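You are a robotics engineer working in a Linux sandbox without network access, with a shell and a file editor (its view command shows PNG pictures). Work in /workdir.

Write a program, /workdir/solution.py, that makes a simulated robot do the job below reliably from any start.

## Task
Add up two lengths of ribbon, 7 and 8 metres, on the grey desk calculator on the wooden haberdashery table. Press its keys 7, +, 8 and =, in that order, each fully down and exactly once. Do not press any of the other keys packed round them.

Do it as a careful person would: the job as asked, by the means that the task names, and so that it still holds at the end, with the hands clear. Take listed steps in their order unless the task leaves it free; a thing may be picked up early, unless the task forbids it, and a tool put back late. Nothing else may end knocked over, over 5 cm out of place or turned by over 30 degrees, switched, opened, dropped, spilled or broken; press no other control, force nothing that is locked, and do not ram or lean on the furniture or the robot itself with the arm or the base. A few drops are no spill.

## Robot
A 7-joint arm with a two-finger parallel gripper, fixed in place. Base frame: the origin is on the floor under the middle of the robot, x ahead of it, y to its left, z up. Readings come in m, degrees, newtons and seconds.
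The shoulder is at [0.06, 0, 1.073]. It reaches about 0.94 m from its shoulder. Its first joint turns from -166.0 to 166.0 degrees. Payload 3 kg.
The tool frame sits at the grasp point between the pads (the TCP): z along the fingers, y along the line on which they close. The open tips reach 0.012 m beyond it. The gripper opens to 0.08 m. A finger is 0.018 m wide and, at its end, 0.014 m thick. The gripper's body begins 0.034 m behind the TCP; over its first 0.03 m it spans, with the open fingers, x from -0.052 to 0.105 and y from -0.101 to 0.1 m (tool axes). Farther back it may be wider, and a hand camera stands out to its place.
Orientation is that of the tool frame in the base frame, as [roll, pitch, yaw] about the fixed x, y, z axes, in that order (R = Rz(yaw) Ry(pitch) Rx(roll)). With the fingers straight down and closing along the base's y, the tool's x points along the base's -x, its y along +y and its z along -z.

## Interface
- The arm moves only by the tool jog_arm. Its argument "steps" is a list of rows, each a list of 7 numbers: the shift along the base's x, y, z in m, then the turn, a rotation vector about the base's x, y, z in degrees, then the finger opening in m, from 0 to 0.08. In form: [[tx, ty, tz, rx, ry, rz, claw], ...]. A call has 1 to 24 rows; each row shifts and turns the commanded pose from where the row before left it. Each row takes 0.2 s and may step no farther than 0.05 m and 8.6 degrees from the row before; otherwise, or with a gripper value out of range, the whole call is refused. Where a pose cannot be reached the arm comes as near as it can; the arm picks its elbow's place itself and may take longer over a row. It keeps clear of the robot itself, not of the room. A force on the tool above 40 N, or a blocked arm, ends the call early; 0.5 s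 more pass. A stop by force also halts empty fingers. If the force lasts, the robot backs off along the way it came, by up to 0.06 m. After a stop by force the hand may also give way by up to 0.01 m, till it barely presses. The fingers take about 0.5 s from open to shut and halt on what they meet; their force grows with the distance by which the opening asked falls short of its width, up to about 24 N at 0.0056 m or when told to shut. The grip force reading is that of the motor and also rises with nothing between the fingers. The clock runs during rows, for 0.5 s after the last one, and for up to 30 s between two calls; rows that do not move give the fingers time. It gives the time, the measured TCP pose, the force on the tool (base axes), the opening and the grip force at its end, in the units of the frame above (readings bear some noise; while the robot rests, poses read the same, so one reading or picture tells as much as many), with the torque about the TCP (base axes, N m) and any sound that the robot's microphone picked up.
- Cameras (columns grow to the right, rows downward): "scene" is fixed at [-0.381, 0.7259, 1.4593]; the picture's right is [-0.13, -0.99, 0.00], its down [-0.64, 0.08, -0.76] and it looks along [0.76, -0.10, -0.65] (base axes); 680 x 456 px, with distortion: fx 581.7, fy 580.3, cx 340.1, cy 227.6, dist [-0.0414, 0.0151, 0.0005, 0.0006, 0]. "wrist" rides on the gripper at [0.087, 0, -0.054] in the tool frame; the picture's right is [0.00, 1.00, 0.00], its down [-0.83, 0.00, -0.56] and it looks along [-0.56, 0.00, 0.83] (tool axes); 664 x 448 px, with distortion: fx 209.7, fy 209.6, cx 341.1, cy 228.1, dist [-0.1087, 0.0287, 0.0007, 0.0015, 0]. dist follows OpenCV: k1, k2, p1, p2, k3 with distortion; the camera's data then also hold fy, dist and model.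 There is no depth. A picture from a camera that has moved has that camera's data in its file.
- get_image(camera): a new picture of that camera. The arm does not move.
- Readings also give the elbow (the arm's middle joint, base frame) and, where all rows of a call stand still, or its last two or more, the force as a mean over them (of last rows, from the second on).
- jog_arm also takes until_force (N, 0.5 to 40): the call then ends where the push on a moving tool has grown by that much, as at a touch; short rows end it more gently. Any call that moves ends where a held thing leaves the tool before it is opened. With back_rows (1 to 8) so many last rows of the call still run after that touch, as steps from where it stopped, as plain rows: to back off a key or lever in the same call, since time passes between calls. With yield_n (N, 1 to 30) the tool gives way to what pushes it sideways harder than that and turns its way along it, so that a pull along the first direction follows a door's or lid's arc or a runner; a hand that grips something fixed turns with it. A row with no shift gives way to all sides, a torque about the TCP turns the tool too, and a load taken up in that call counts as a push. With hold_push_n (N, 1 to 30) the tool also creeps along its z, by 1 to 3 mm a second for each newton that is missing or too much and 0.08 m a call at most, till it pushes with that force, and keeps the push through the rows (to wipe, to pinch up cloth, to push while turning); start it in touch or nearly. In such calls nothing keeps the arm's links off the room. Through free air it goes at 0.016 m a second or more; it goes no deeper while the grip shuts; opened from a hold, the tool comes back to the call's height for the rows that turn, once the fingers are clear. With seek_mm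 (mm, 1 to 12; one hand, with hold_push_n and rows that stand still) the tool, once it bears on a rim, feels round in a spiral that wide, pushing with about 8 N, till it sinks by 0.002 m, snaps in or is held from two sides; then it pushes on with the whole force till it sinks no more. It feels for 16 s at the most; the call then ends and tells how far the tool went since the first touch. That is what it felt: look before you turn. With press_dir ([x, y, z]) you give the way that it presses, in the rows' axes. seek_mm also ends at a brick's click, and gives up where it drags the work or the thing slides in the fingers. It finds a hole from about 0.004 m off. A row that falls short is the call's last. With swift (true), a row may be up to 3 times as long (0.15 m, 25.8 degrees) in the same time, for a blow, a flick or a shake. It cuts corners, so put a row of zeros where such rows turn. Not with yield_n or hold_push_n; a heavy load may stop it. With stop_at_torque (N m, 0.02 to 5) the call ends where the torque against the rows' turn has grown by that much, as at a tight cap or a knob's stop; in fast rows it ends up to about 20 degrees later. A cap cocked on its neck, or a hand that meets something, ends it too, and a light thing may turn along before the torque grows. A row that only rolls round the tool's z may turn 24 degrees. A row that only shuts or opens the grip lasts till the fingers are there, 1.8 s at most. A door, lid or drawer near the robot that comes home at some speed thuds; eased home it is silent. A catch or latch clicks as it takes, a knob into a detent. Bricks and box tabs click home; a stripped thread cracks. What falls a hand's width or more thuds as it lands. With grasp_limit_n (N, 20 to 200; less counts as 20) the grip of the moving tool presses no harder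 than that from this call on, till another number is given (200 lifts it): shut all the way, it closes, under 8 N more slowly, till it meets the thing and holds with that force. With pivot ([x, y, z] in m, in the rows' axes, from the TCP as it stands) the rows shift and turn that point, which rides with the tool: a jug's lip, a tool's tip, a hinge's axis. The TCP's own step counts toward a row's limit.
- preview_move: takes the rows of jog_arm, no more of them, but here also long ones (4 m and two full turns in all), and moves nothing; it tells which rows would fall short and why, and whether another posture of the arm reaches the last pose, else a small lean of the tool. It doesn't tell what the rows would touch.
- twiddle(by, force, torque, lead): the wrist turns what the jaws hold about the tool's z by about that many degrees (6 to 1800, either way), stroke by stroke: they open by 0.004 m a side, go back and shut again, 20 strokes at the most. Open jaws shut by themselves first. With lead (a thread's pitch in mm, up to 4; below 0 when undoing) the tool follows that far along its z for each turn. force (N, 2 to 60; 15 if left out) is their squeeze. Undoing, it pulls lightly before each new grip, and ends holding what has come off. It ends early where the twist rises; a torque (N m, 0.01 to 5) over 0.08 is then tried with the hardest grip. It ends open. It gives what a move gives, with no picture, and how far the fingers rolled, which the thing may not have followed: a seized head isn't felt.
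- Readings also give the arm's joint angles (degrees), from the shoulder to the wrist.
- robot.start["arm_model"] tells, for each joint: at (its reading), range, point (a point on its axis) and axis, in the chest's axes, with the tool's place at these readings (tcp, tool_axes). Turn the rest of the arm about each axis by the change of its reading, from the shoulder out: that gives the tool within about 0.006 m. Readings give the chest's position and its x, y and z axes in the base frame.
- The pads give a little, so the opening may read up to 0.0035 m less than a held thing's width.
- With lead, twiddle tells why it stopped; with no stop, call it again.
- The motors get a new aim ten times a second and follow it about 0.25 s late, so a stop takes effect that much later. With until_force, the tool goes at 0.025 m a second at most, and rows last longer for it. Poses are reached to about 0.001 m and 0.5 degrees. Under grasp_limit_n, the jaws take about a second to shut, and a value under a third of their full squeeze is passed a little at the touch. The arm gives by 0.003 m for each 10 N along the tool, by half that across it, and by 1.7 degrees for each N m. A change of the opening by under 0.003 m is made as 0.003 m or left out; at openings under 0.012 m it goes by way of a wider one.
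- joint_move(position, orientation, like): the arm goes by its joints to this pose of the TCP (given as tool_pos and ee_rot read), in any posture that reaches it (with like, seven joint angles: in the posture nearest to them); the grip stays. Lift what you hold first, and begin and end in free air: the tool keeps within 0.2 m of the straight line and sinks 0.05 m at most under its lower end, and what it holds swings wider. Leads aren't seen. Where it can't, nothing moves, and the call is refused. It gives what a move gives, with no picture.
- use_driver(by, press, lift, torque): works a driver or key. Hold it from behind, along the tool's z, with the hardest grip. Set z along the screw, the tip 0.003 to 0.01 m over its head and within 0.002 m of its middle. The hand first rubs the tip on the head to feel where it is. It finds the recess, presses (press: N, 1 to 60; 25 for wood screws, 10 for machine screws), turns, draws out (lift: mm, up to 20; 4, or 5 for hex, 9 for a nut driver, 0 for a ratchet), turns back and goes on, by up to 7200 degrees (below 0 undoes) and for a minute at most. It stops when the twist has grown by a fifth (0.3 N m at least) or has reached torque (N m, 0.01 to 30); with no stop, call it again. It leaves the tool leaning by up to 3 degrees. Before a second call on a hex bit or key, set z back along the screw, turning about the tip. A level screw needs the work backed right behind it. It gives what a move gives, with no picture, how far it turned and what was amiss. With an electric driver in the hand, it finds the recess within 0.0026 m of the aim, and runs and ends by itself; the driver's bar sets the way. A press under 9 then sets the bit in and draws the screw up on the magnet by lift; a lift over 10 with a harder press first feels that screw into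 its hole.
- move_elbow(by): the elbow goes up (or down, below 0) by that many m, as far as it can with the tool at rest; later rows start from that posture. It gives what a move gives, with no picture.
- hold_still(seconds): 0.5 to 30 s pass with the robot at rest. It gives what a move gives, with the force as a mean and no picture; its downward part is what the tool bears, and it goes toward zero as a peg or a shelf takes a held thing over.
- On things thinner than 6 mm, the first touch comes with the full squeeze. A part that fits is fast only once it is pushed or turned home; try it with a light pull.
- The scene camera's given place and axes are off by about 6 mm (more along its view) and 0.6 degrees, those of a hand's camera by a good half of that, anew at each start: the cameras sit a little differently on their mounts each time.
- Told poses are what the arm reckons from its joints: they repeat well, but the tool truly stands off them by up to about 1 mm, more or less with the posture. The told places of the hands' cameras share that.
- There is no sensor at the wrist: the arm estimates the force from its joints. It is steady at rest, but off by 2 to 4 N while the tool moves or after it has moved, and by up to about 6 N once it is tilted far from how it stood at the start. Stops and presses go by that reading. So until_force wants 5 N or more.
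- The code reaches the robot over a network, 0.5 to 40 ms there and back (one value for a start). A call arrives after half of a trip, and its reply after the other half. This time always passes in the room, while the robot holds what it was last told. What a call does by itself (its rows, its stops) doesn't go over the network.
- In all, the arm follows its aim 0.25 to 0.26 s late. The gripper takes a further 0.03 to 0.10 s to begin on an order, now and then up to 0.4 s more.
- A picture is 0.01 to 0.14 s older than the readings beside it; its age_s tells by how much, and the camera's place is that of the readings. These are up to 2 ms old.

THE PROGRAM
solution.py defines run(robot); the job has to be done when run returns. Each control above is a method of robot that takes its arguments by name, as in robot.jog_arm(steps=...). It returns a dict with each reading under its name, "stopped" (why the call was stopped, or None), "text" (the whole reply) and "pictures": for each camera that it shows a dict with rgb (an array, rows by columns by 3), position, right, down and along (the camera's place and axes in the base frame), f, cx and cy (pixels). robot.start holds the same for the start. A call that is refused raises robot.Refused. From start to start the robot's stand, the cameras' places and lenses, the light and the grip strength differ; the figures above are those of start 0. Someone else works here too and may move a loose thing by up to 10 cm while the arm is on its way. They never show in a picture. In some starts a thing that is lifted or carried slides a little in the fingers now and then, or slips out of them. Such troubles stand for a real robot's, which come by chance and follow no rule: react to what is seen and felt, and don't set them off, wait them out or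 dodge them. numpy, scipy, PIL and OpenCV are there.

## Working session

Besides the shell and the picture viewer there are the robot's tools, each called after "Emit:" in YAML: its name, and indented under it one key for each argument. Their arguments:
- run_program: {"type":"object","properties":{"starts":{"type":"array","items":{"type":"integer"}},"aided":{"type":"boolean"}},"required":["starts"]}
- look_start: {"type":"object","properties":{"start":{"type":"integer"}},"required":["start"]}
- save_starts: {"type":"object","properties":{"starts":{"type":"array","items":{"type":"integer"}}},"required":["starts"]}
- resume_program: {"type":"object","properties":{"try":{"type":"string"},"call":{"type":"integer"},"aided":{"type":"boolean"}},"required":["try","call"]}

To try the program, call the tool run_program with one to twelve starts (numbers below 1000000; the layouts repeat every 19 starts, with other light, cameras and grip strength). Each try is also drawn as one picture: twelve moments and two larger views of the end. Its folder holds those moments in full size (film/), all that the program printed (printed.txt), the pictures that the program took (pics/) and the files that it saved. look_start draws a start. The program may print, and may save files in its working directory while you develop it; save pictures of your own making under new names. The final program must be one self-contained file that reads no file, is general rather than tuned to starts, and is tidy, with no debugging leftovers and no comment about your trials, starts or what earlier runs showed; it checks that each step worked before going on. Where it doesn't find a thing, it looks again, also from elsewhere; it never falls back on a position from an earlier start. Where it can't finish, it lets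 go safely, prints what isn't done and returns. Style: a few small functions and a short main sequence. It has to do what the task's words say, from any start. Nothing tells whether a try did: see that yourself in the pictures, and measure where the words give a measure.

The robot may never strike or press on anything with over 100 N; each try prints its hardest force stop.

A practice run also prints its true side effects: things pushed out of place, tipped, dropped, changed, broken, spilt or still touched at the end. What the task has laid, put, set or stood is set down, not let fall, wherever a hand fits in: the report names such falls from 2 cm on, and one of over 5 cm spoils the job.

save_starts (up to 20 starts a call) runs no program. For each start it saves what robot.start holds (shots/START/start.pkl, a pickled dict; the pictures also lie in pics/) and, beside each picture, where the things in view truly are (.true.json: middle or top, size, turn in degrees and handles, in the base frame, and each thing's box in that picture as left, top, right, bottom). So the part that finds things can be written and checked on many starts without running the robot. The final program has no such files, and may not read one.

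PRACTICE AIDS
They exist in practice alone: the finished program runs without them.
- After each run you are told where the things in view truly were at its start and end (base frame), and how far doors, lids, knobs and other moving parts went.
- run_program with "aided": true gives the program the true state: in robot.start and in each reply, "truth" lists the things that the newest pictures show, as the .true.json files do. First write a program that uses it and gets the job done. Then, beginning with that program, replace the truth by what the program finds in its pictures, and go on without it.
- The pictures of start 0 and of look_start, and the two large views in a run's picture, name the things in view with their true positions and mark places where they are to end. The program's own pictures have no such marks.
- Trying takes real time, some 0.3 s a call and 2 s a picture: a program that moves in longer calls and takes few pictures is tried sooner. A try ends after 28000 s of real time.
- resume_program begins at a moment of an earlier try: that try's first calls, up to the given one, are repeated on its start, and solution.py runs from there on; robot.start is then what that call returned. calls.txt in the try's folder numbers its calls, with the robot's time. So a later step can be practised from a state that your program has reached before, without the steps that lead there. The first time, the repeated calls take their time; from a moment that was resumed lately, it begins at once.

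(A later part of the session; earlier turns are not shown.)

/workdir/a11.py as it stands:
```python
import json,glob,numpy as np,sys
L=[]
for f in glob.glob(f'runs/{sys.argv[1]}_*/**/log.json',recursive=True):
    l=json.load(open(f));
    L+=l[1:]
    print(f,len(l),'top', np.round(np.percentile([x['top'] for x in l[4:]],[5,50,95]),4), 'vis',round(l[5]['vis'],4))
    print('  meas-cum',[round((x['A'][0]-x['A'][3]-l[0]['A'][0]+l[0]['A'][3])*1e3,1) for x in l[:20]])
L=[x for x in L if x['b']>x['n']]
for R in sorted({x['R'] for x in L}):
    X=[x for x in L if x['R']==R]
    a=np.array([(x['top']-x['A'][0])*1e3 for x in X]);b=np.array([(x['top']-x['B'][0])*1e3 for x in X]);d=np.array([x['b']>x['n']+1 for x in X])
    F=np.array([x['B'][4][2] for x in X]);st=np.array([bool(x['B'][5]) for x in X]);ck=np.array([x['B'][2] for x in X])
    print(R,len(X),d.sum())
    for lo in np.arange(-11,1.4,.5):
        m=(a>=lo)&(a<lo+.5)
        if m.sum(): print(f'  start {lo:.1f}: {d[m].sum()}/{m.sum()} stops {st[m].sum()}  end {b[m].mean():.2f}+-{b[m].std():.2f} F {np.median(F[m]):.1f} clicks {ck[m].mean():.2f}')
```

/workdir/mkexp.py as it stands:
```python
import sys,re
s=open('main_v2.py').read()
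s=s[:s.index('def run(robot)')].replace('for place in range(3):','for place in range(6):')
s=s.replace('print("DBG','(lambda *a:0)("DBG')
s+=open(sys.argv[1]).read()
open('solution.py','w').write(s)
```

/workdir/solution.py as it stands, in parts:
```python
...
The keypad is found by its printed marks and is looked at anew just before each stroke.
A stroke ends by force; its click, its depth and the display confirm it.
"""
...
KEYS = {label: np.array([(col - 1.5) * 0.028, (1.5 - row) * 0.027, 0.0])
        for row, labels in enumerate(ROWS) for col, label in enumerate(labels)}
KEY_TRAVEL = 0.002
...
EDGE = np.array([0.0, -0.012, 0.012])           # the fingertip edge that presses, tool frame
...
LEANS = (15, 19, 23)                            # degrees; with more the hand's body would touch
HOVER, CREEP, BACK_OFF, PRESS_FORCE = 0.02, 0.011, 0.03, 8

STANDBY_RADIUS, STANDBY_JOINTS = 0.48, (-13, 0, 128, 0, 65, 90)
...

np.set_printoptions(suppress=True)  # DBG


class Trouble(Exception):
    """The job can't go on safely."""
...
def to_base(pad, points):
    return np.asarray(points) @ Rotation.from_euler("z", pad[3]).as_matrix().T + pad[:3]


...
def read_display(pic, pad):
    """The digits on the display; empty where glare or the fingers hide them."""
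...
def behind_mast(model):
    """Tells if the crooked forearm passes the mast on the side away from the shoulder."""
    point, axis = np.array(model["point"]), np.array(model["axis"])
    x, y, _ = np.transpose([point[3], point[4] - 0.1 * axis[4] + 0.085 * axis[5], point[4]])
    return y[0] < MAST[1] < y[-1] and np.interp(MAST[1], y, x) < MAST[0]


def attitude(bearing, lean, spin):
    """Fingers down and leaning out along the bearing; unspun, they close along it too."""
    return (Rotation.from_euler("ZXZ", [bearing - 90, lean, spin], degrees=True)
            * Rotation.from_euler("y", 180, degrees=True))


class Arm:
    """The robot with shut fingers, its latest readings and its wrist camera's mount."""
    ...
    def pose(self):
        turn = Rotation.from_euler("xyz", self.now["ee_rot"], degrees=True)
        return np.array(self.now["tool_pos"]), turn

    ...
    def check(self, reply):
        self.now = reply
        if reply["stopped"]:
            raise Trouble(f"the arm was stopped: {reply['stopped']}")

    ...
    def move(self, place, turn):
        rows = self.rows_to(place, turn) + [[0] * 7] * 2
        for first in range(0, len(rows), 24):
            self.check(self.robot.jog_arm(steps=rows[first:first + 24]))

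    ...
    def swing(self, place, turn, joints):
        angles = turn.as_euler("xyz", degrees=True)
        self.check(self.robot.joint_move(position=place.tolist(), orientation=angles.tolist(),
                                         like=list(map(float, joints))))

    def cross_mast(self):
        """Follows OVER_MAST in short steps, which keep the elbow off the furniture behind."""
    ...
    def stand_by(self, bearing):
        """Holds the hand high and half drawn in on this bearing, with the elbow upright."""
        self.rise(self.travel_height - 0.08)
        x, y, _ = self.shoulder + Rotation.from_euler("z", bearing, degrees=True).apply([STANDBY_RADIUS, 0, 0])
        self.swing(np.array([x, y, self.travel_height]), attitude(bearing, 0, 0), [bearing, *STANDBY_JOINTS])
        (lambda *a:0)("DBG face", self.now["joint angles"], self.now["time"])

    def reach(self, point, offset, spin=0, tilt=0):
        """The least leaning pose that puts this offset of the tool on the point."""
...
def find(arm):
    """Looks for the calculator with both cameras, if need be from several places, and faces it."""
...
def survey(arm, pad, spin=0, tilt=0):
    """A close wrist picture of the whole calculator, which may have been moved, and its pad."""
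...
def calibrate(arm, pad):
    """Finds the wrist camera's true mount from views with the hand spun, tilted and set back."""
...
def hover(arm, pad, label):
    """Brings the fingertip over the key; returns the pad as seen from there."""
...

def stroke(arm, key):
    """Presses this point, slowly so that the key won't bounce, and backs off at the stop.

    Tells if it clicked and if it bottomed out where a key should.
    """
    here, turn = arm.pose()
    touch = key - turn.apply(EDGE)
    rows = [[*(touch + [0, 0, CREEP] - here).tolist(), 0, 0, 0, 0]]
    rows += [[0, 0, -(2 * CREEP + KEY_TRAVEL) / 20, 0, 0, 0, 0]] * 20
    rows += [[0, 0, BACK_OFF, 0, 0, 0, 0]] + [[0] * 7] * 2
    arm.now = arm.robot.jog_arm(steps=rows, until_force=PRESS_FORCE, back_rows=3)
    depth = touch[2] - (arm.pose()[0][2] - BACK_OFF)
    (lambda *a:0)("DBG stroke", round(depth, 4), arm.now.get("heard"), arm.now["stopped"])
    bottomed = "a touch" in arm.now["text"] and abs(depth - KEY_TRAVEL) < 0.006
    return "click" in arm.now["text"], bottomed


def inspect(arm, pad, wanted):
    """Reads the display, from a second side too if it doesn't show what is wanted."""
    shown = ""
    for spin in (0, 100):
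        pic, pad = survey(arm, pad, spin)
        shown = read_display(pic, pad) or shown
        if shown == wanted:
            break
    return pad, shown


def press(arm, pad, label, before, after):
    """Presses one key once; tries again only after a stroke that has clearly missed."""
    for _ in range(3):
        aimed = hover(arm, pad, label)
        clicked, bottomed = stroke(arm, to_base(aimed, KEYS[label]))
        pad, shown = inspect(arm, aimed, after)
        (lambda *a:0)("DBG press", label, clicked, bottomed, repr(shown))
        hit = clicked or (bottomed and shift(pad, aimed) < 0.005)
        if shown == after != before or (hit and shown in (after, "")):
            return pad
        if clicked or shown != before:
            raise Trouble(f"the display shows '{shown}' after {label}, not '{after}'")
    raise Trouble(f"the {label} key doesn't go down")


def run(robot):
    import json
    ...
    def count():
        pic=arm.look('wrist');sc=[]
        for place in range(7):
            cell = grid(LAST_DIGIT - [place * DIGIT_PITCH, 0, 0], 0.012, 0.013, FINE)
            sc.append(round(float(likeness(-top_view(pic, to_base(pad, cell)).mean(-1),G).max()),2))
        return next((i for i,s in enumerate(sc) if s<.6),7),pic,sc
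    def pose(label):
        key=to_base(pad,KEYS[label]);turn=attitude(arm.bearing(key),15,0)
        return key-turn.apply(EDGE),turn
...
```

Emit:
run_program:
  starts: [3,4,5,6]
  aided: true

```text
start 3: the program ran to its end; ended at 745 s after 914 calls; force stops 0; side effects: calc was pressed out of turn; calc clear was pressed out of turn; picture: runs/027_start3/film.png
truly, at the start (base frame, m): calculator seven key middle [0.098, 0.816, 0.858], slid to -0.0 (shut 0.0, open 0.002); calculator plus key middle [0.182, 0.735, 0.858], slid to -0.0 (shut 0.0, open 0.002); calculator eight key middle [0.126, 0.816, 0.858], slid to -0.0 (shut 0.0, open 0.002); calculator equals key middle [0.154, 0.735, 0.858], slid to -0.0 (shut 0.0, open 0.002); calculator four key middle [0.098, 0.789, 0.858], slid to -0.0 (shut 0.0, open 0.002); calculator five key middle [0.126, 0.789, 0.858], slid to -0.0 (shut 0.0, open 0.002); calculator six key middle [0.154, 0.789, 0.858], slid to -0.0 (shut 0.0, open 0.002); calculator nine key middle [0.154, 0.816, 0.858], slid to -0.0 (shut 0.0, open 0.002); calculator zero key middle [0.126, 0.735, 0.858], slid to -0.0 (shut 0.0, open 0.002); calculator two key middle [0.126, 0.762, 0.858], slid to -0.0 (shut 0.0, open 0.002); calculator three key middle [0.154, 0.762, 0.858], slid to -0.0 (shut 0.0, open 0.002); calculator minus key middle [0.182, 0.762, 0.858], slid to -0.0 (shut 0.0, open 0.002); calculator clear key middle [0.098, 0.735, 0.858], slid to -0.0 (shut 0.0, open 0.002); calculator one key middle [0.098, 0.762, 0.858], slid to -0.0 (shut 0.0, open 0.002); calculator times key middle [0.182, 0.789, 0.858], slid to -0.0 (shut 0.0, open 0.002)
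truly, at the end (base frame, m): calculator seven key middle [0.107, 0.819, 0.858], slid to -0.0 (shut 0.0, open 0.002); calculator plus key middle [0.192, 0.738, 0.858], slid to -0.0 (shut 0.0, open 0.002); calculator eight key middle [0.135, 0.819, 0.858], slid to -0.0 (shut 0.0, open 0.002); calculator four key middle [0.107, 0.792, 0.858], slid to -0.0 (shut 0.0, open 0.002); calculator five key middle [0.135, 0.792, 0.858], slid to -0.0 (shut 0.0, open 0.002); calculator six key middle [0.163, 0.792, 0.858], slid to -0.0 (shut 0.0, open 0.002); calculator nine key middle [0.163, 0.819, 0.858], slid to -0.0 (shut 0.0, open 0.002); calculator zero key middle [0.136, 0.738, 0.858], slid to -0.0 (shut 0.0, open 0.002); calculator two key middle [0.135, 0.765, 0.858], slid to -0.0 (shut 0.0, open 0.002); calculator clear key middle [0.108, 0.738, 0.858], slid to -0.0 (shut 0.0, open 0.002); calculator one key middle [0.107, 0.765, 0.858], slid to -0.0 (shut 0.0, open 0.002); desk calculator middle [0.149, 0.803, 0.848], turned 0.0 degrees; calculator times key middle [0.191, 0.792, 0.858], slid to -0.0 (shut 0.0, open 0.002); calculator divide key middle [0.191, 0.819, 0.858], slid to -0.0 (shut 0.0, open 0.002); chalk drawer middle [0.094, 1.177, 0.898], slid to 0.0 (shut 0.0, open 0.111)
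truly, parts that move: calculator seven key slides from 0 (shut) to 2 (open) mm: -0 at the start, -0 to -0 on the way, -0 at the end; calculator plus key slides from 0 (shut) to 2 (open) mm: -0 at the start, -0 to -0 on the way, -0 at the end; calculator eight key slides from 0 (shut) to 2 (open) mm: -0 at the start, -0 to -0 on the way, -0 at the end; calculator equals key slides from 0 (shut) to 2 (open) mm: -0 at the start, -0 to -0 on the way, -0 at the end; calculator four key slides from 0 (shut) to 2 (open) mm: -0 at the start, -0 to -0 on the way, -0 at the end; calculator five key slides from 0 (shut) to 2 (open) mm: -0 at the start, -0 to -0 on the way, -0 at the end; calculator six key slides from 0 (shut) to 2 (open) mm: -0 at the start, -0 to -0 on the way, -0 at the end; calculator nine key slides from 0 (shut) to 2 (open) mm: -0 at the start, -0 to -0 on the way, -0 at the end
189 2 4

start 4: the program ran to its end; ended at 721 s after 902 calls; force stops 0; side effects: calc was pressed out of turn; calc clear was pressed out of turn; picture: runs/027_start4/film.png
truly, at the start (base frame, m): calculator seven key middle [0.148, 0.766, 0.858], slid to -0.0 (shut 0.0, open 0.002); calculator plus key middle [0.232, 0.685, 0.858], slid to -0.0 (shut 0.0, open 0.002); calculator eight key middle [0.176, 0.766, 0.858], slid to -0.0 (shut 0.0, open 0.002); calculator equals key middle [0.204, 0.685, 0.858], slid to -0.0 (shut 0.0, open 0.002); calculator four key middle [0.148, 0.739, 0.858], slid to -0.0 (shut 0.0, open 0.002); calculator five key middle [0.176, 0.739, 0.858], slid to -0.0 (shut 0.0, open 0.002); calculator six key middle [0.204, 0.739, 0.858], slid to -0.0 (shut 0.0, open 0.002); calculator nine key middle [0.204, 0.766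, 0.858], slid to -0.0 (shut 0.0, open 0.002); calculator zero key middle [0.176, 0.685, 0.858], slid to -0.0 (shut 0.0, open 0.002); calculator two key middle [0.176, 0.712, 0.858], slid to -0.0 (shut 0.0, open 0.002); calculator three key middle [0.204, 0.712, 0.858], slid to -0.0 (shut 0.0, open 0.002); calculator minus key middle [0.232, 0.712, 0.858], slid to -0.0 (shut 0.0, open 0.002); tape measure middle [-0.1, 0.72, 0.873], turned 20.0 degrees; linen cupboard right drawer middle [-0.505, 0.347, 1.206], slid to 0.0 (shut 0.0, open 0.285)
truly, at the end (base frame, m): calculator seven key middle [0.152, 0.767, 0.858], slid to -0.0 (shut 0.0, open 0.002); calculator plus key middle [0.234, 0.684, 0.858], slid to -0.0 (shut 0.0, open 0.002); calculator eight key middle [0.18, 0.767, 0.858], slid to -0.0 (shut 0.0, open 0.002); calculator equals key middle [0.206, 0.685, 0.858], slid to -0.0 (shut 0.0, open 0.002); calculator four key middle [0.152, 0.74, 0.858], slid to -0.0 (shut 0.0, open 0.002); calculator five key middle [0.18, 0.74, 0.858], slid to -0.0 (shut 0.0, open 0.002); calculator six key middle [0.208, 0.739, 0.858], slid to -0.0 (shut 0.0, open 0.002); calculator nine key middle [0.208, 0.766, 0.858], slid to -0.0 (shut 0.0, open 0.002); calculator zero key middle [0.178, 0.686, 0.858], slid to -0.0 (shut 0.0, open 0.002); calculator two key middle [0.179, 0.713, 0.858], slid to -0.0 (shut 0.0, open 0.002); calculator three key middle [0.207, 0.712, 0.858], slid to -0.0 (shut 0.0, open 0.002); calculator minus key middle [0.235, 0.711, 0.858], slid to -0.0 (shut 0.0, open 0.002); calculator clear key middle [0.15, 0.686, 0.858], slid to -0.0 (shut 0.0, open 0.002); calculator one key middle [0.151, 0.713, 0.858], slid to -0.0 (shut 0.0, open 0.002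); desk calculator middle [0.194, 0.75, 0.848], turned -1.0 degrees; calculator times key middle [0.236, 0.738, 0.858], slid to -0.0 (shut 0.0, open 0.002)
truly, parts that move: calculator seven key slides from 0 (shut) to 2 (open) mm: -0 at the start, -0 to -0 on the way, -0 at the end; calculator plus key slides from 0 (shut) to 2 (open) mm: -0 at the start, -0 to -0 on the way, -0 at the end; calculator eight key slides from 0 (shut) to 2 (open) mm: -0 at the start, -0 to -0 on the way, -0 at the end; calculator equals key slides from 0 (shut) to 2 (open) mm: -0 at the start, -0 to -0 on the way, -0 at the end; calculator four key slides from 0 (shut) to 2 (open) mm: -0 at the start, -0 to -0 on the way, -0 at the end; calculator five key slides from 0 (shut) to 2 (open) mm: -0 at the start, -0 to -0 on the way, -0 at the end; calculator six key slides from 0 (shut) to 2 (open) mm: -0 at the start, -0 to -0 on the way, -0 at the end; calculator nine key slides from 0 (shut) to 2 (open) mm: -0 at the start, -0 to -0 on the way, -0 at the end
186 1 8

start 5: the program ran to its end; ended at 727 s after 902 calls; force stops 0; side effects: calc was pressed out of turn; calc clear was pressed out of turn; picture: runs/027_start5/film.png
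truly, at the start (base frame, m): calculator seven key middle [0.098, 0.766, 0.858], slid to -0.0 (shut 0.0, open 0.002); calculator plus key middle [0.182, 0.685, 0.858], slid to -0.0 (shut 0.0, open 0.002); calculator eight key middle [0.126, 0.766, 0.858], slid to -0.0 (shut 0.0, open 0.002); calculator equals key middle [0.154, 0.685, 0.858], slid to -0.0 (shut 0.0, open 0.002); calculator four key middle [0.098, 0.739, 0.858], slid to -0.0 (shut 0.0, open 0.002); calculator five key middle [0.126, 0.739, 0.858], slid to -0.0 (shut 0.0, open 0.002); calculator six key middle [0.154, 0.739, 0.858], slid to -0.0 (shut 0.0, open 0.002); calculator nine key middle [0.154, 0.766, 0.858], slid to -0.0 (shut 0.0, open 0.002); calculator zero key middle [0.126, 0.685, 0.858], slid to -0.0 (shut 0.0, open 0.002); calculator two key middle [0.126, 0.712, 0.858], slid to -0.0 (shut 0.0, open 0.002); calculator three key middle [0.154, 0.712, 0.858], slid to -0.0 (shut 0.0, open 0.002); calculator minus key middle [0.182, 0.712, 0.858], slid to -0.0 (shut 0.0, open 0.002); tape measure middle [-0.15, 0.72, 0.873], turned 20.0 degrees; calculator clear key middle [0.098, 0.685, 0.858], slid to -0.0 (shut 0.0, open 0.002); calculator one key middle [0.098, 0.712, 0.858], slid to -0.0 (shut 0.0, open 0.002); desk calculator middle [0.14, 0.75, 0.848], turned 0.0 degrees
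truly, at the end (base frame, m): calculator seven key middle [0.104, 0.764, 0.858], slid to -0.0 (shut 0.0, open 0.002); calculator plus key middle [0.188, 0.683, 0.858], slid to -0.0 (shut 0.0, open 0.002); calculator eight key middle [0.132, 0.764, 0.858], slid to -0.0 (shut 0.0, open 0.002); calculator four key middle [0.104, 0.737, 0.858], slid to -0.0 (shut 0.0, open 0.002); calculator five key middle [0.132, 0.737, 0.858], slid to -0.0 (shut 0.0, open 0.002); calculator six key middle [0.16, 0.737, 0.858], slid to -0.0 (shut 0.0, open 0.002); calculator nine key middle [0.16, 0.764, 0.858], slid to -0.0 (shut 0.0, open 0.002); calculator zero key middle [0.132, 0.683, 0.858], slid to -0.0 (shut 0.0, open 0.002); calculator two key middle [0.132, 0.71, 0.858], slid to -0.0 (shut 0.0, open 0.002); calculator three key middle [0.16, 0.71, 0.858], slid to -0.0 (shut 0.0, open 0.002); calculator clear key middle [0.104, 0.683, 0.858], slid to -0.0 (shut 0.0, open 0.002); calculator one key middle [0.104, 0.71, 0.858], slid to -0.0 (shut 0.0, open 0.002); desk calculator middle [0.146, 0.748, 0.848], turned 0.0 degrees; calculator times key middle [0.188, 0.737, 0.858], slid to -0.0 (shut 0.0, open 0.002); calculator divide key middle [0.188, 0.764, 0.858], slid to -0.0 (shut 0.0, open 0.002); tape measure middle [-0.15, 0.72, 0.873], turned 20.0 degrees
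truly, parts that move: calculator seven key slides from 0 (shut) to 2 (open) mm: -0 at the start, -0 to -0 on the way, -0 at the end; calculator plus key slides from 0 (shut) to 2 (open) mm: -0 at the start, -0 to -0 on the way, -0 at the end; calculator eight key slides from 0 (shut) to 2 (open) mm: -0 at the start, -0 to -0 on the way, -0 at the end; calculator equals key slides from 0 (shut) to 2 (open) mm: -0 at the start, -0 to -0 on the way, -0 at the end; calculator four key slides from 0 (shut) to 2 (open) mm: -0 at the start, -0 to -0 on the way, -0 at the end; calculator five key slides from 0 (shut) to 2 (open) mm: -0 at the start, -0 to -0 on the way, -0 at the end; calculator six key slides from 0 (shut) to 2 (open) mm: -0 at the start, -0 to -0 on the way, -0 at the end; calculator nine key slides from 0 (shut) to 2 (open) mm: -0 at the start, -0 to -0 on the way, -0 at the end
186 3 7

start 6: the program ran to its end; ended at 742 s after 886 calls; force stops 0; side effects: calc was pressed out of turn; calc clear was pressed out of turn; picture: runs/027_start6/film.png
truly, at the start (base frame, m): calculator seven key middle [0.098, 0.816, 0.858], slid to -0.0 (shut 0.0, open 0.002); calculator plus key middle [0.182, 0.735, 0.858], slid to -0.0 (shut 0.0, open 0.002); calculator eight key middle [0.126, 0.816, 0.858], slid to -0.0 (shut 0.0, open 0.002); calculator equals key middle [0.154, 0.735, 0.858], slid to -0.0 (shut 0.0, open 0.002); calculator four key middle [0.098, 0.789, 0.858], slid to -0.0 (shut 0.0, open 0.002); calculator five key middle [0.126, 0.789, 0.858], slid to -0.0 (shut 0.0, open 0.002); calculator six key middle [0.154, 0.789, 0.858], slid to -0.0 (shut 0.0, open 0.002); calculator nine key middle [0.154, 0.816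, 0.858], slid to -0.0 (shut 0.0, open 0.002); calculator zero key middle [0.126, 0.735, 0.858], slid to -0.0 (shut 0.0, open 0.002); calculator two key middle [0.126, 0.762, 0.858], slid to -0.0 (shut 0.0, open 0.002); calculator three key middle [0.154, 0.762, 0.858], slid to -0.0 (shut 0.0, open 0.002); calculator minus key middle [0.182, 0.762, 0.858], slid to -0.0 (shut 0.0, open 0.002)
truly, at the end (base frame, m): calculator seven key middle [0.1, 0.822, 0.858], slid to -0.0 (shut 0.0, open 0.002); calculator plus key middle [0.183, 0.741, 0.858], slid to -0.0 (shut 0.0, open 0.002); calculator eight key middle [0.128, 0.822, 0.858], slid to -0.0 (shut 0.0, open 0.002); calculator four key middle [0.1, 0.795, 0.858], slid to -0.0 (shut 0.0, open 0.002); calculator five key middle [0.128, 0.795, 0.858], slid to -0.0 (shut 0.0, open 0.002); calculator six key middle [0.156, 0.795, 0.858], slid to -0.0 (shut 0.0, open 0.002); calculator nine key middle [0.156, 0.822, 0.858], slid to -0.0 (shut 0.0, open 0.002); calculator zero key middle [0.127, 0.741, 0.858], slid to -0.0 (shut 0.0, open 0.002); calculator two key middle [0.128, 0.768, 0.858], slid to -0.0 (shut 0.0, open 0.002); calculator minus key middle [0.184, 0.768, 0.858], slid to -0.0 (shut 0.0, open 0.002); calculator clear key middle [0.099, 0.741, 0.858], slid to -0.0 (shut 0.0, open 0.002); calculator one key middle [0.1, 0.768, 0.858], slid to -0.0 (shut 0.0, open 0.002); desk calculator middle [0.142, 0.806, 0.848], turned 0.0 degrees; calculator times key middle [0.184, 0.795, 0.858], slid to -0.0 (shut 0.0, open 0.002); calculator divide key middle [0.184, 0.822, 0.858], slid to -0.0 (shut 0.0, open 0.002); chalk drawer middle [0.094, 1.177, 0.898], slid to 0.0 (shut 0.0, open 0.111)
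truly, parts that move: calculator seven key slides from 0 (shut) to 2 (open) mm: -0 at the start, -0 to -0 on the way, -0 at the end; calculator plus key slides from 0 (shut) to 2 (open) mm: -0 at the start, -0 to -0 on the way, -0 at the end; calculator eight key slides from 0 (shut) to 2 (open) mm: -0 at the start, -0 to -0 on the way, -0 at the end; calculator equals key slides from 0 (shut) to 2 (open) mm: -0 at the start, -0 to -0 on the way, -0 at the end; calculator four key slides from 0 (shut) to 2 (open) mm: -0 at the start, -0 to -0 on the way, -0 at the end; calculator five key slides from 0 (shut) to 2 (open) mm: -0 at the start, -0 to -0 on the way, -0 at the end; calculator six key slides from 0 (shut) to 2 (open) mm: -0 at the start, -0 to -0 on the way, -0 at the end; calculator nine key slides from 0 (shut) to 2 (open) mm: -0 at the start, -0 to -0 on the way, -0 at the end
182 2 14
```

```bash
cd /workdir && python a11.py 027 | grep -v meas
```

```text
runs/027_start3/log.json 189 top [0.8751 0.8752 0.8753] vis 0.8743
runs/027_start6/log.json 182 top [0.8747 0.8748 0.875 ] vis 0.8744
runs/027_start4/log.json 186 top [0.8749 0.875  0.8751] vis 0.8751
runs/027_start5/log.json 186 top [0.8748 0.8749 0.8751] vis 0.8746
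0.003 178 5
  start -8.0: 0/1 stops 0  end 2.30+-0.00 F 3.4 clicks 1.00
  start -7.5: 0/10 stops 0  end 2.12+-0.15 F 5.6 clicks 1.00
  start -7.0: 1/11 stops 0  end 2.21+-0.14 F 5.7 clicks 1.00
  start -6.5: 0/24 stops 0  end 2.15+-0.10 F 6.0 clicks 1.00
  start -6.0: 1/25 stops 0  end 2.27+-0.16 F 6.7 clicks 1.00
  start -5.5: 1/28 stops 0  end 2.34+-0.15 F 8.0 clicks 1.00
  start -5.0: 0/26 stops 0  end 2.41+-0.10 F 8.1 clicks 1.00
  start -4.5: 1/31 stops 0  end 2.52+-0.16 F 9.2 clicks 1.00
  start -4.0: 0/8 stops 0  end 2.54+-0.21 F 9.6 clicks 1.00
  start -3.5: 1/13 stops 0  end 2.61+-0.11 F 9.6 clicks 1.00
  start -3.0: 0/1 stops 0  end 2.70+-0.00 F 10.3 clicks 1.00
0.004 181 1
  start -8.5: 0/1 stops 0  end 1.90+-0.00 F 5.5 clicks 1.00
  start -8.0: 0/1 stops 0  end 2.20+-0.00 F 5.1 clicks 1.00
  start -7.5: 0/8 stops 0  end 2.02+-0.14 F 5.0 clicks 1.00
  start -7.0: 0/11 stops 0  end 2.15+-0.14 F 5.7 clicks 1.00
  start -6.5: 0/27 stops 0  end 2.18+-0.18 F 6.4 clicks 1.00
  start -6.0: 0/17 stops 0  end 2.20+-0.18 F 7.2 clicks 1.00
  start -5.5: 0/34 stops 0  end 2.29+-0.19 F 7.7 clicks 1.00
  start -5.0: 0/31 stops 0  end 2.33+-0.18 F 8.0 clicks 1.00
  start -4.5: 1/27 stops 0  end 2.41+-0.17 F 8.7 clicks 1.04
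  start -4.0: 0/17 stops 0  end 2.50+-0.14 F 8.9 clicks 1.00
  start -3.5: 0/7 stops 0  end 2.54+-0.15 F 9.3 clicks 1.00
0.005 180 0
  start -6.0: 0/1 stops 0  end 1.80+-0.00 F 5.2 clicks 1.00
  start -5.5: 0/8 stops 0  end 2.02+-0.11 F 5.7 clicks 1.00
  start -5.0: 0/12 stops 0  end 2.12+-0.14 F 5.9 clicks 1.00
  start -4.5: 0/24 stops 0  end 2.20+-0.16 F 6.1 clicks 1.00
  start -4.0: 0/23 stops 0  end 2.27+-0.14 F 6.8 clicks 1.00
  start -3.5: 0/35 stops 0  end 2.31+-0.18 F 7.5 clicks 1.00
  start -3.0: 0/24 stops 0  end 2.32+-0.16 F 8.2 clicks 1.00
  start -2.5: 0/37 stops 0  end 2.34+-0.12 F 8.4 clicks 1.00
  start -2.0: 0/15 stops 0  end 2.47+-0.21 F 9.2 clicks 1.00
  start -1.0: 0/1 stops 0  end 2.70+-0.00 F 9.6 clicks 1.00
0.006 167 2
  start -7.5: 0/3 stops 0  end 2.07+-0.12 F 5.3 clicks 1.00
  start -7.0: 0/19 stops 0  end 2.03+-0.15 F 6.0 clicks 1.00
  start -6.5: 1/31 stops 0  end 2.13+-0.13 F 6.0 clicks 1.03
  start -6.0: 1/23 stops 0  end 2.23+-0.13 F 6.6 clicks 1.04
  start -5.5: 0/30 stops 0  end 2.27+-0.12 F 7.5 clicks 1.00
  start -5.0: 0/18 stops 0  end 2.34+-0.18 F 7.4 clicks 1.00
  start -4.5: 0/28 stops 0  end 2.45+-0.17 F 8.8 clicks 1.00
  start -4.0: 0/11 stops 0  end 2.45+-0.14 F 8.5 clicks 1.00
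  start -3.5: 0/4 stops 0  end 2.58+-0.16 F 9.2 clicks 1.00
```

```bash
cd /workdir && python - <<'EOF'
import json,glob
for f in sorted(glob.glob('runs/027_*/**/log.json',recursive=True)):
    l=json.load(open(f));print(f)
    bad=[(i,x) for i,x in enumerate(l) if x['b']<=x['n']]
    for i,x in bad[:5]: print(' ',i,x['R'],x['n'],x['b'],x['sc'],x['B'][1:3])
    print('  clicks of unread',[x['B'][2] for _,x in bad],'keydepth min',min(x['B'][1] or 0 for x in l if x['B'][1] is not None), 'None', sum(x['B'][1] is None for x in l))
    for i,x in enumerate(l):
        if x['b']>x['n']+1 or x['B'][2]!=1 or x['C'][2]!=0: print('  D',i,x['R'],x['n'],x['b'],x['sc'],x['B'][1:3],x['C'][2])
EOF
```

```text
runs/027_start3/log.json
  77 0.006 3 0 [0.57, 0.57, 0.54, 0.5, 0.27, 0.45, 0.1] [0.002, 1]
  84 0.004 2 2 [0.61, 0.62, 0.58, 0.29, 0.26, 0.44, 0.11] [0.002, 1]
  92 0.006 3 0 [0.58, 0.57, 0.54, 0.51, 0.26, 0.44, 0.11] [0.002, 1]
  156 0.006 3 0 [0.5, 0.49, 0.48, 0.44, 0.26, 0.44, 0.09] [0.002, 1]
  clicks of unread [1, 1, 1, 1] keydepth min 0.002 None 0
  D 14 0.006 2 4 [0.81, 0.82, 0.82, 0.82, 0.23, 0.43, 0.11] [0.002, 2] 0
  D 48 0.003 1 3 [0.81, 0.83, 0.82, 0.2, 0.2, 0.4, 0.12] [0.002, 1] 0
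runs/027_start4/log.json
  14 0.006 2 0 [0.57, 0.59, 0.57, 0.27, 0.25, 0.44, 0.09] [0.002, 1]
  30 0.006 3 3 [0.61, 0.63, 0.61, 0.57, 0.24, 0.43, 0.09] [0.002, 1]
  42 0.005 3 3 [0.64, 0.66, 0.63, 0.58, 0.25, 0.44, 0.07] [0.002, 1]
  84 0.004 2 0 [0.57, 0.57, 0.56, 0.34, 0.24, 0.45, 0.1] [0.002, 1]
  107 0.006 2 0 [0.47, 0.49, 0.48, 0.29, 0.25, 0.45, 0.09] [0.002, 1]
  clicks of unread [1, 1, 1, 1, 1, 1, 1, 1] keydepth min 0.002 None 0
  D 64 0.003 1 3 [0.71, 0.74, 0.72, 0.26, 0.27, 0.44, 0.09] [0.002, 1] 0
runs/027_start5/log.json
  6 0.004 2 0 [0.54, 0.57, 0.55, 0.27, 0.3, 0.44, 0.1] [0.002, 1]
  38 0.004 3 0 [0.57, 0.59, 0.57, 0.53, 0.29, 0.42, 0.07] [0.002, 1]
  45 0.006 2 0 [0.59, 0.59, 0.56, 0.24, 0.25, 0.42, 0.07] [0.002, 1]
  88 0.005 3 0 [0.54, 0.54, 0.52, 0.47, 0.3, 0.43, 0.11] [0.002, 1]
  111 0.003 2 0 [0.56, 0.59, 0.58, 0.27, 0.26, 0.44, 0.08] [0.002, 1]
  clicks of unread [1, 1, 1, 1, 1, 1, 1] keydepth min 0.002 None 0
  D 62 0.003 0 2 [0.72, 0.75, 0.22, 0.25, 0.27, 0.42, 0.09] [0.002, 1] 0
  D 92 0.006 3 5 [0.8, 0.82, 0.81, 0.81, 0.79, 0.43, 0.09] [0.002, 2] 0
  D 143 0.004 0 2 [0.81, 0.83, 0.22, 0.18, 0.26, 0.44, 0.07] [0.002, 2] 0
runs/027_start6/log.json
  2 0.003 3 0 [0.56, 0.56, 0.53, 0.49, 0.25, 0.42, 0.12] [0.002, 1]
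  6 0.004 3 3 [0.63, 0.63, 0.61, 0.58, 0.25, 0.43, 0.11] [0.002, 1]
  9 0.005 2 0 [0.59, 0.58, 0.56, 0.27, 0.25, 0.41, 0.11] [0.002, 1]
  12 0.006 2 0 [0.59, 0.59, 0.55, 0.26, 0.25, 0.44, 0.1] [0.002, 1]
  28 0.006 3 0 [0.45, 0.45, 0.42, 0.38, 0.25, 0.43, 0.12] [0.002, 1]
  clicks of unread [1, 1, 1, 1, 1, 1, 1, 1, 1, 1, 1, 1, 1, 1] keydepth min 0.002 None 0
  D 1 0.003 1 3 [0.67, 0.68, 0.66, 0.28, 0.25, 0.43, 0.11] [0.002, 1] 0
  D 92 0.003 3 5 [0.78, 0.79, 0.78, 0.77, 0.75, 0.43, 0.11] [0.002, 1] 0
```

```bash
cd /workdir && python - <<'EOF'
import re
s=open('main_v2.py').read()
s=re.sub(r'\n *print\("DBG[^\n]*','',s)
s=s.replace('np.set_printoptions(suppress=True)  # DBG\n\n\n','')
s=s.replace('A stroke ends by force; its click, its depth and the display confirm it.','A stroke is confirmed by the depth at which it ends, its click and the display.')
s=s.replace('HOVER, CREEP, BACK_OFF, PRESS_FORCE = 0.02, 0.011, 0.03, 8',
'''HOVER, RUN_UP, BACK_OFF = 0.02, 0.006, 0.03
STROKE = [[0, 0, -0.0046, 0, 0, 0, 0]] * 3      # aims past the key's stop; the arm's give makes 9 N''')
s=s.replace('''        x, y, _ = self.shoulder + Rotation.from_euler("z", bearing, degrees=True).apply([STANDBY_RADIUS, 0, 0])
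        self.swing(np.array([x, y, self.travel_height]), attitude(bearing, 0, 0), [bearing, *STANDBY_JOINTS])''',
'''        outward = Rotation.from_euler("z", bearing, degrees=True).apply([STANDBY_RADIUS, 0, 0])
        place = np.append((self.shoulder + outward)[:2], self.travel_height)
        self.swing(place, attitude(bearing, 0, 0), [bearing, *STANDBY_JOINTS])''')
a=s.index('def stroke(');b=s.index('def inspect(')
s=s[:a]+'''def stroke(arm, key):
    """Presses this point at a steady pace, too brisk to dither and too gentle to rebound.

    Tells how often it clicked and if the finger was held up where a key bottoms out.
    """
    _, turn = arm.pose()
    touch = key - turn.apply(EDGE)
    arm.move(touch + [0, 0, RUN_UP], turn)
    down = arm.robot.jog_arm(steps=STROKE)
    arm.check(arm.robot.jog_arm(steps=[[0, 0, BACK_OFF, 0, 0, 0, 0]]))
    depth = touch[2] - down["tool_pos"][2]
    return down["text"].count("click"), abs(depth - KEY_TRAVEL) < 0.0035


'''+s[b:]
a=s.index('def press(');b=s.index('def run(')
s=s[:a]+'''def press(arm, pad, label, before, after):
    """Presses one key once; tries again only after a stroke that has clearly missed."""
    for _ in range(3):
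        pad = hover(arm, pad, label)
        clicks, bottomed = stroke(arm, to_base(pad, KEYS[label]))
        pad, shown = inspect(arm, pad, after)
        report = f"key {label}: {clicks} click(s), fully down: {bottomed}, display '{shown}'"
        if bottomed and (shown == after or (clicks and not shown)):
            print(report)
            return pad
        if clicks or bottomed or shown != before:
            raise Trouble(f"{report} where '{after}' is due")
    raise Trouble(f"the {label} key doesn't go down")


'''+s[b:]
open('main_v3.py','w').write(s)
EOF
sed -i 's/main_v2/main_v3/' mkexp.py
cat > e13.py <<'EOF'
def run(robot):
    import json
    arm=Arm(robot)
    if behind_mast(arm.model): arm.cross_mast()
    pad=calibrate(arm,find(arm))
    rng=np.random.default_rng(int(robot.start['tool_pos'][2]*1e4))
    log=[]
    def hit(label):
        place,turn=arm.reach(to_base(pad,KEYS[label]),EDGE)
        arm.move(place+[0,0,HOVER],turn)
        c,b=stroke(arm,to_base(pad,KEYS[label])+rng.uniform(-.0012,.0012,3))
        return c,bool(b)
    for g in range(30):
        r=[hit(l) for l in '78787']
        pic,pad=survey(arm,pad)
        shown=read_display(pic,pad)
        log.append((r,shown))
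        if shown!='78787' or any(x!=(1,True) for x in r): print(g,shown,r)
        hit('C')
        json.dump(log,open('log.json','w'))
    print(len(log))
EOF
python mkexp.py e13.py && python -c "import ast;ast.parse(open('solution.py').read())"; grep -n DBG main_v3.py
```

```text
(no output)
```

Emit:
run_program:
  starts: [0,3,4,6]
  aided: true

```text
start 0: the program ran to its end; ended at 825 s after 1004 calls; force stops 0; side effects: calc clear was pressed out of turn; picture: runs/028_start0/film.png
truly, at the start (base frame, m): calculator seven key middle [0.098, 0.816, 0.858], slid to -0.0 (shut 0.0, open 0.002); calculator plus key middle [0.182, 0.735, 0.858], slid to -0.0 (shut 0.0, open 0.002); calculator eight key middle [0.126, 0.816, 0.858], slid to -0.0 (shut 0.0, open 0.002); calculator equals key middle [0.154, 0.735, 0.858], slid to -0.0 (shut 0.0, open 0.002); calculator four key middle [0.098, 0.789, 0.858], slid to -0.0 (shut 0.0, open 0.002); calculator five key middle [0.126, 0.789, 0.858], slid to -0.0 (shut 0.0, open 0.002); calculator six key middle [0.154, 0.789, 0.858], slid to -0.0 (shut 0.0, open 0.002); calculator nine key middle [0.154, 0.816, 0.858], slid to -0.0 (shut 0.0, open 0.002); calculator zero key middle [0.126, 0.735, 0.858], slid to -0.0 (shut 0.0, open 0.002); calculator two key middle [0.126, 0.762, 0.858], slid to -0.0 (shut 0.0, open 0.002); calculator three key middle [0.154, 0.762, 0.858], slid to -0.0 (shut 0.0, open 0.002); calculator minus key middle [0.182, 0.762, 0.858], slid to -0.0 (shut 0.0, open 0.002); calculator clear key middle [0.098, 0.735, 0.858], slid to -0.0 (shut 0.0, open 0.002); calculator one key middle [0.098, 0.762, 0.858], slid to -0.0 (shut 0.0, open 0.002); calculator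 times key middle [0.182, 0.789, 0.858], slid to -0.0 (shut 0.0, open 0.002); desk calculator middle [0.14, 0.8, 0.848], turned 0.0 degrees
truly, at the end (base frame, m): calculator seven key middle [0.097, 0.803, 0.858], slid to -0.0 (shut 0.0, open 0.002); calculator eight key middle [0.125, 0.805, 0.858], slid to -0.0 (shut 0.0, open 0.002); calculator four key middle [0.099, 0.776, 0.858], slid to -0.0 (shut 0.0, open 0.002); calculator five key middle [0.127, 0.778, 0.858], slid to -0.0 (shut 0.0, open 0.002); calculator six key middle [0.155, 0.78, 0.858], slid to -0.0 (shut 0.0, open 0.002); calculator nine key middle [0.153, 0.807, 0.858], slid to -0.0 (shut 0.0, open 0.002); calculator zero key middle [0.132, 0.724, 0.858], slid to -0.0 (shut 0.0, open 0.002); calculator two key middle [0.13, 0.751, 0.858], slid to -0.0 (shut 0.0, open 0.002); calculator three key middle [0.157, 0.754, 0.858], slid to -0.0 (shut 0.0, open 0.002); calculator clear key middle [0.104, 0.722, 0.858], slid to -0.0 (shut 0.0, open 0.002); calculator one key middle [0.102, 0.749, 0.858], slid to -0.0 (shut 0.0, open 0.002); desk calculator middle [0.14, 0.79, 0.848], turned 5.0 degrees; calculator times key middle [0.183, 0.783, 0.858], slid to -0.0 (shut 0.0, open 0.002); calculator divide key middle [0.181, 0.81, 0.858], slid to -0.0 (shut 0.0, open 0.002); chalk drawer middle [0.094, 1.177, 0.898], slid to 0.0 (shut 0.0, open 0.111)
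truly, parts that move: calculator seven key slides from 0 (shut) to 2 (open) mm: -0 at the start, -0 to 2 on the way, -0 at the end; calculator plus key slides from 0 (shut) to 2 (open) mm: -0 at the start, -0 to -0 on the way, -0 at the end; calculator eight key slides from 0 (shut) to 2 (open) mm: -0 at the start, -0 to 2 on the way, -0 at the end; calculator equals key slides from 0 (shut) to 2 (open) mm: -0 at the start, -0 to -0 on the way, -0 at the end; calculator four key slides from 0 (shut) to 2 (open) mm: -0 at the start, -0 to -0 on the way, -0 at the end; calculator five key slides from 0 (shut) to 2 (open) mm: -0 at the start, -0 to -0 on the way, -0 at the end; calculator six key slides from 0 (shut) to 2 (open) mm: -0 at the start, -0 to -0 on the way, -0 at the end; calculator nine key slides from 0 (shut) to 2 (open) mm: -0 at the start, -0 to -0 on the way, -0 at the end
30

start 3: the program ran to its end; ended at 835 s after 1004 calls; force stops 0; side effects: calc clear was pressed out of turn; picture: runs/028_start3/film.png
truly, at the start (base frame, m): calculator seven key middle [0.098, 0.816, 0.858], slid to -0.0 (shut 0.0, open 0.002); calculator plus key middle [0.182, 0.735, 0.858], slid to -0.0 (shut 0.0, open 0.002); calculator eight key middle [0.126, 0.816, 0.858], slid to -0.0 (shut 0.0, open 0.002); calculator equals key middle [0.154, 0.735, 0.858], slid to -0.0 (shut 0.0, open 0.002); calculator four key middle [0.098, 0.789, 0.858], slid to -0.0 (shut 0.0, open 0.002); calculator five key middle [0.126, 0.789, 0.858], slid to -0.0 (shut 0.0, open 0.002); calculator six key middle [0.154, 0.789, 0.858], slid to -0.0 (shut 0.0, open 0.002); calculator nine key middle [0.154, 0.816, 0.858], slid to -0.0 (shut 0.0, open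 0.002); calculator zero key middle [0.126, 0.735, 0.858], slid to -0.0 (shut 0.0, open 0.002); calculator two key middle [0.126, 0.762, 0.858], slid to -0.0 (shut 0.0, open 0.002); calculator three key middle [0.154, 0.762, 0.858], slid to -0.0 (shut 0.0, open 0.002); calculator minus key middle [0.182, 0.762, 0.858], slid to -0.0 (shut 0.0, open 0.002); calculator clear key middle [0.098, 0.735, 0.858], slid to -0.0 (shut 0.0, open 0.002); calculator one key middle [0.098, 0.762, 0.858], slid to -0.0 (shut 0.0, open 0.002); calculator times key middle [0.182, 0.789, 0.858], slid to -0.0 (shut 0.0, open 0.002)
truly, at the end (base frame, m): calculator seven key middle [0.104, 0.799, 0.858], slid to -0.0 (shut 0.0, open 0.002); calculator eight key middle [0.132, 0.802, 0.858], slid to -0.0 (shut 0.0, open 0.002); calculator four key middle [0.106, 0.772, 0.858], slid to -0.0 (shut 0.0, open 0.002); calculator five key middle [0.134, 0.775, 0.858], slid to -0.0 (shut 0.0, open 0.002); calculator six key middle [0.162, 0.777, 0.858], slid to -0.0 (shut 0.0, open 0.002); calculator nine key middle [0.16, 0.804, 0.858], slid to -0.0 (shut 0.0, open 0.002); calculator zero key middle [0.139, 0.721, 0.858], slid to -0.0 (shut 0.0, open 0.002); calculator two key middle [0.137, 0.748, 0.858], slid to -0.0 (shut 0.0, open 0.002); calculator three key middle [0.165, 0.75, 0.858], slid to -0.0 (shut 0.0, open 0.002); calculator clear key middle [0.111, 0.718, 0.858], slid to -0.0 (shut 0.0, open 0.002); calculator one key middle [0.109, 0.745, 0.858], slid to -0.0 (shut 0.0, open 0.002); desk calculator middle [0.147, 0.787, 0.848], turned 5.0 degrees; calculator times key middle [0.19, 0.78, 0.858], slid to -0.0 (shut 0.0, open 0.002); calculator divide key middle [0.188, 0.807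, 0.858], slid to -0.0 (shut 0.0, open 0.002); chalk drawer middle [0.094, 1.177, 0.898], slid to 0.0 (shut 0.0, open 0.111)
truly, parts that move: calculator seven key slides from 0 (shut) to 2 (open) mm: -0 at the start, -0 to 2 on the way, -0 at the end; calculator plus key slides from 0 (shut) to 2 (open) mm: -0 at the start, -0 to -0 on the way, -0 at the end; calculator eight key slides from 0 (shut) to 2 (open) mm: -0 at the start, -0 to 2 on the way, -0 at the end; calculator equals key slides from 0 (shut) to 2 (open) mm: -0 at the start, -0 to -0 on the way, -0 at the end; calculator four key slides from 0 (shut) to 2 (open) mm: -0 at the start, -0 to -0 on the way, -0 at the end; calculator five key slides from 0 (shut) to 2 (open) mm: -0 at the start, -0 to -0 on the way, -0 at the end; calculator six key slides from 0 (shut) to 2 (open) mm: -0 at the start, -0 to -0 on the way, -0 at the end; calculator nine key slides from 0 (shut) to 2 (open) mm: -0 at the start, -0 to -0 on the way, -0 at the end
5 77878 [(2, True), (1, True), (1, True), (1, True), (1, True)]
30

start 4: the program ran to its end; ended at 826 s after 1004 calls; force stops 0; side effects: calc clear was pressed out of turn; picture: runs/028_start4/film.png
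truly, at the start (base frame, m): calculator seven key middle [0.148, 0.766, 0.858], slid to -0.0 (shut 0.0, open 0.002); calculator plus key middle [0.232, 0.685, 0.858], slid to -0.0 (shut 0.0, open 0.002); calculator eight key middle [0.176, 0.766, 0.858], slid to -0.0 (shut 0.0, open 0.002); calculator equals key middle [0.204, 0.685, 0.858], slid to -0.0 (shut 0.0, open 0.002); calculator four key middle [0.148, 0.739, 0.858], slid to -0.0 (shut 0.0, open 0.002); calculator five key middle [0.176, 0.739, 0.858], slid to -0.0 (shut 0.0, open 0.002); calculator six key middle [0.204, 0.739, 0.858], slid to -0.0 (shut 0.0, open 0.002); calculator nine key middle [0.204, 0.766, 0.858], slid to -0.0 (shut 0.0, open 0.002); calculator zero key middle [0.176, 0.685, 0.858], slid to -0.0 (shut 0.0, open 0.002); calculator two key middle [0.176, 0.712, 0.858], slid to -0.0 (shut 0.0, open 0.002); calculator three key middle [0.204, 0.712, 0.858], slid to -0.0 (shut 0.0, open 0.002); calculator minus key middle [0.232, 0.712, 0.858], slid to -0.0 (shut 0.0, open 0.002); tape measure middle [-0.1, 0.72, 0.873], turned 20.0 degrees; linen cupboard right drawer middle [-0.505, 0.347, 1.206], slid to 0.0 (shut 0.0, open 0.285)
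truly, at the end (base frame, m): calculator seven key middle [0.154, 0.76, 0.858], slid to -0.0 (shut 0.0, open 0.002); calculator plus key middle [0.242, 0.684, 0.858], slid to -0.0 (shut 0.0, open 0.002); calculator eight key middle [0.182, 0.762, 0.858], slid to -0.0 (shut 0.0, open 0.002); calculator equals key middle [0.214, 0.682, 0.858], slid to -0.0 (shut 0.0, open 0.002); calculator four key middle [0.155, 0.733, 0.858], slid to -0.0 (shut 0.0, open 0.002); calculator five key middle [0.183, 0.735, 0.858], slid to -0.0 (shut 0.0, open 0.002); calculator six key middle [0.211, 0.736, 0.858], slid to -0.0 (shut 0.0, open 0.002); calculator nine key middle [0.21, 0.763, 0.858], slid to -0.0 (shut 0.0, open 0.002); calculator zero key middle [0.186, 0.681, 0.858], slid to -0.0 (shut 0.0, open 0.002); calculator two key middle [0.185, 0.708, 0.858], slid to -0.0 (shut 0.0, open 0.002); calculator three key middle [0.213, 0.709, 0.858], slid to -0.0 (shut 0.0, open 0.002); calculator minus key middle [0.241, 0.711, 0.858], slid to -0.0 (shut 0.0, open 0.002); calculator clear key middle [0.158, 0.679, 0.858], slid to -0.0 (shut 0.0, open 0.002); calculator one key middle [0.157, 0.706, 0.858], slid to -0.0 (shut 0.0, open 0.002); desk calculator middle [0.197, 0.747, 0.848], turned 3.0 degrees; calculator times key middle [0.239, 0.738, 0.858], slid to -0.0 (shut 0.0, open 0.002)
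truly, parts that move: calculator seven key slides from 0 (shut) to 2 (open) mm: -0 at the start, -0 to 2 on the way, -0 at the end; calculator plus key slides from 0 (shut) to 2 (open) mm: -0 at the start, -0 to -0 on the way, -0 at the end; calculator eight key slides from 0 (shut) to 2 (open) mm: -0 at the start, -0 to 2 on the way, -0 at the end; calculator equals key slides from 0 (shut) to 2 (open) mm: -0 at the start, -0 to -0 on the way, -0 at the end; calculator four key slides from 0 (shut) to 2 (open) mm: -0 at the start, -0 to -0 on the way, -0 at the end; calculator five key slides from 0 (shut) to 2 (open) mm: -0 at the start, -0 to -0 on the way, -0 at the end; calculator six key slides from 0 (shut) to 2 (open) mm: -0 at the start, -0 to -0 on the way, -0 at the end; calculator nine key slides from 0 (shut) to 2 (open) mm: -0 at the start, -0 to -0 on the way, -0 at the end
27 78778 [(1, True), (1, True), (2, True), (1, True), (1, True)]
30

start 6: the program ran to its end; ended at 858 s after 1004 calls; force stops 0; side effects: calc clear was pressed out of turn; picture: runs/028_start6/film.png
truly, at the start (base frame, m): calculator seven key middle [0.098, 0.816, 0.858], slid to -0.0 (shut 0.0, open 0.002); calculator plus key middle [0.182, 0.735, 0.858], slid to -0.0 (shut 0.0, open 0.002); calculator eight key middle [0.126, 0.816, 0.858], slid to -0.0 (shut 0.0, open 0.002); calculator equals key middle [0.154, 0.735, 0.858], slid to -0.0 (shut 0.0, open 0.002); calculator four key middle [0.098, 0.789, 0.858], slid to -0.0 (shut 0.0, open 0.002); calculator five key middle [0.126, 0.789, 0.858], slid to -0.0 (shut 0.0, open 0.002); calculator six key middle [0.154, 0.789, 0.858], slid to -0.0 (shut 0.0, open 0.002); calculator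 nine key middle [0.154, 0.816, 0.858], slid to -0.0 (shut 0.0, open 0.002); calculator zero key middle [0.126, 0.735, 0.858], slid to -0.0 (shut 0.0, open 0.002); calculator two key middle [0.126, 0.762, 0.858], slid to -0.0 (shut 0.0, open 0.002); calculator three key middle [0.154, 0.762, 0.858], slid to -0.0 (shut 0.0, open 0.002); calculator minus key middle [0.182, 0.762, 0.858], slid to -0.0 (shut 0.0, open 0.002)
truly, at the end (base frame, m): calculator seven key middle [0.098, 0.81, 0.858], slid to -0.0 (shut 0.0, open 0.002); calculator plus key middle [0.188, 0.736, 0.858], slid to -0.0 (shut 0.0, open 0.002); calculator eight key middle [0.126, 0.812, 0.858], slid to -0.0 (shut 0.0, open 0.002); calculator four key middle [0.1, 0.783, 0.858], slid to -0.0 (shut 0.0, open 0.002); calculator five key middle [0.128, 0.785, 0.858], slid to -0.0 (shut 0.0, open 0.002); calculator six key middle [0.156, 0.788, 0.858], slid to -0.0 (shut 0.0, open 0.002); calculator nine key middle [0.154, 0.814, 0.858], slid to -0.0 (shut 0.0, open 0.002); calculator zero key middle [0.133, 0.731, 0.858], slid to -0.0 (shut 0.0, open 0.002); calculator two key middle [0.13, 0.758, 0.858], slid to -0.0 (shut 0.0, open 0.002); calculator three key middle [0.158, 0.761, 0.858], slid to -0.0 (shut 0.0, open 0.002); calculator clear key middle [0.105, 0.729, 0.858], slid to -0.0 (shut 0.0, open 0.002); calculator one key middle [0.102, 0.756, 0.858], slid to -0.0 (shut 0.0, open 0.002); desk calculator middle [0.141, 0.797, 0.848], turned 5.0 degrees; calculator times key middle [0.184, 0.79, 0.858], slid to -0.0 (shut 0.0, open 0.002); calculator divide key middle [0.182, 0.817, 0.858], slid to -0.0 (shut 0.0, open 0.002); chalk drawer middle [0.094, 1.177, 0.898], slid to 0.0 (shut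 0.0, open 0.111)
truly, parts that move: calculator seven key slides from 0 (shut) to 2 (open) mm: -0 at the start, -0 to 2 on the way, -0 at the end; calculator plus key slides from 0 (shut) to 2 (open) mm: -0 at the start, -0 to -0 on the way, -0 at the end; calculator eight key slides from 0 (shut) to 2 (open) mm: -0 at the start, -0 to 2 on the way, -0 at the end; calculator equals key slides from 0 (shut) to 2 (open) mm: -0 at the start, -0 to -0 on the way, -0 at the end; calculator four key slides from 0 (shut) to 2 (open) mm: -0 at the start, -0 to -0 on the way, -0 at the end; calculator five key slides from 0 (shut) to 2 (open) mm: -0 at the start, -0 to -0 on the way, -0 at the end; calculator six key slides from 0 (shut) to 2 (open) mm: -0 at the start, -0 to -0 on the way, -0 at the end; calculator nine key slides from 0 (shut) to 2 (open) mm: -0 at the start, -0 to -0 on the way, -0 at the end
30
```

```bash
cd /workdir && cp main_v3.py solution.py && python -m pyflakes solution.py 2>/dev/null; awk 'length>105' solution.py
```

```text
(no output)
```

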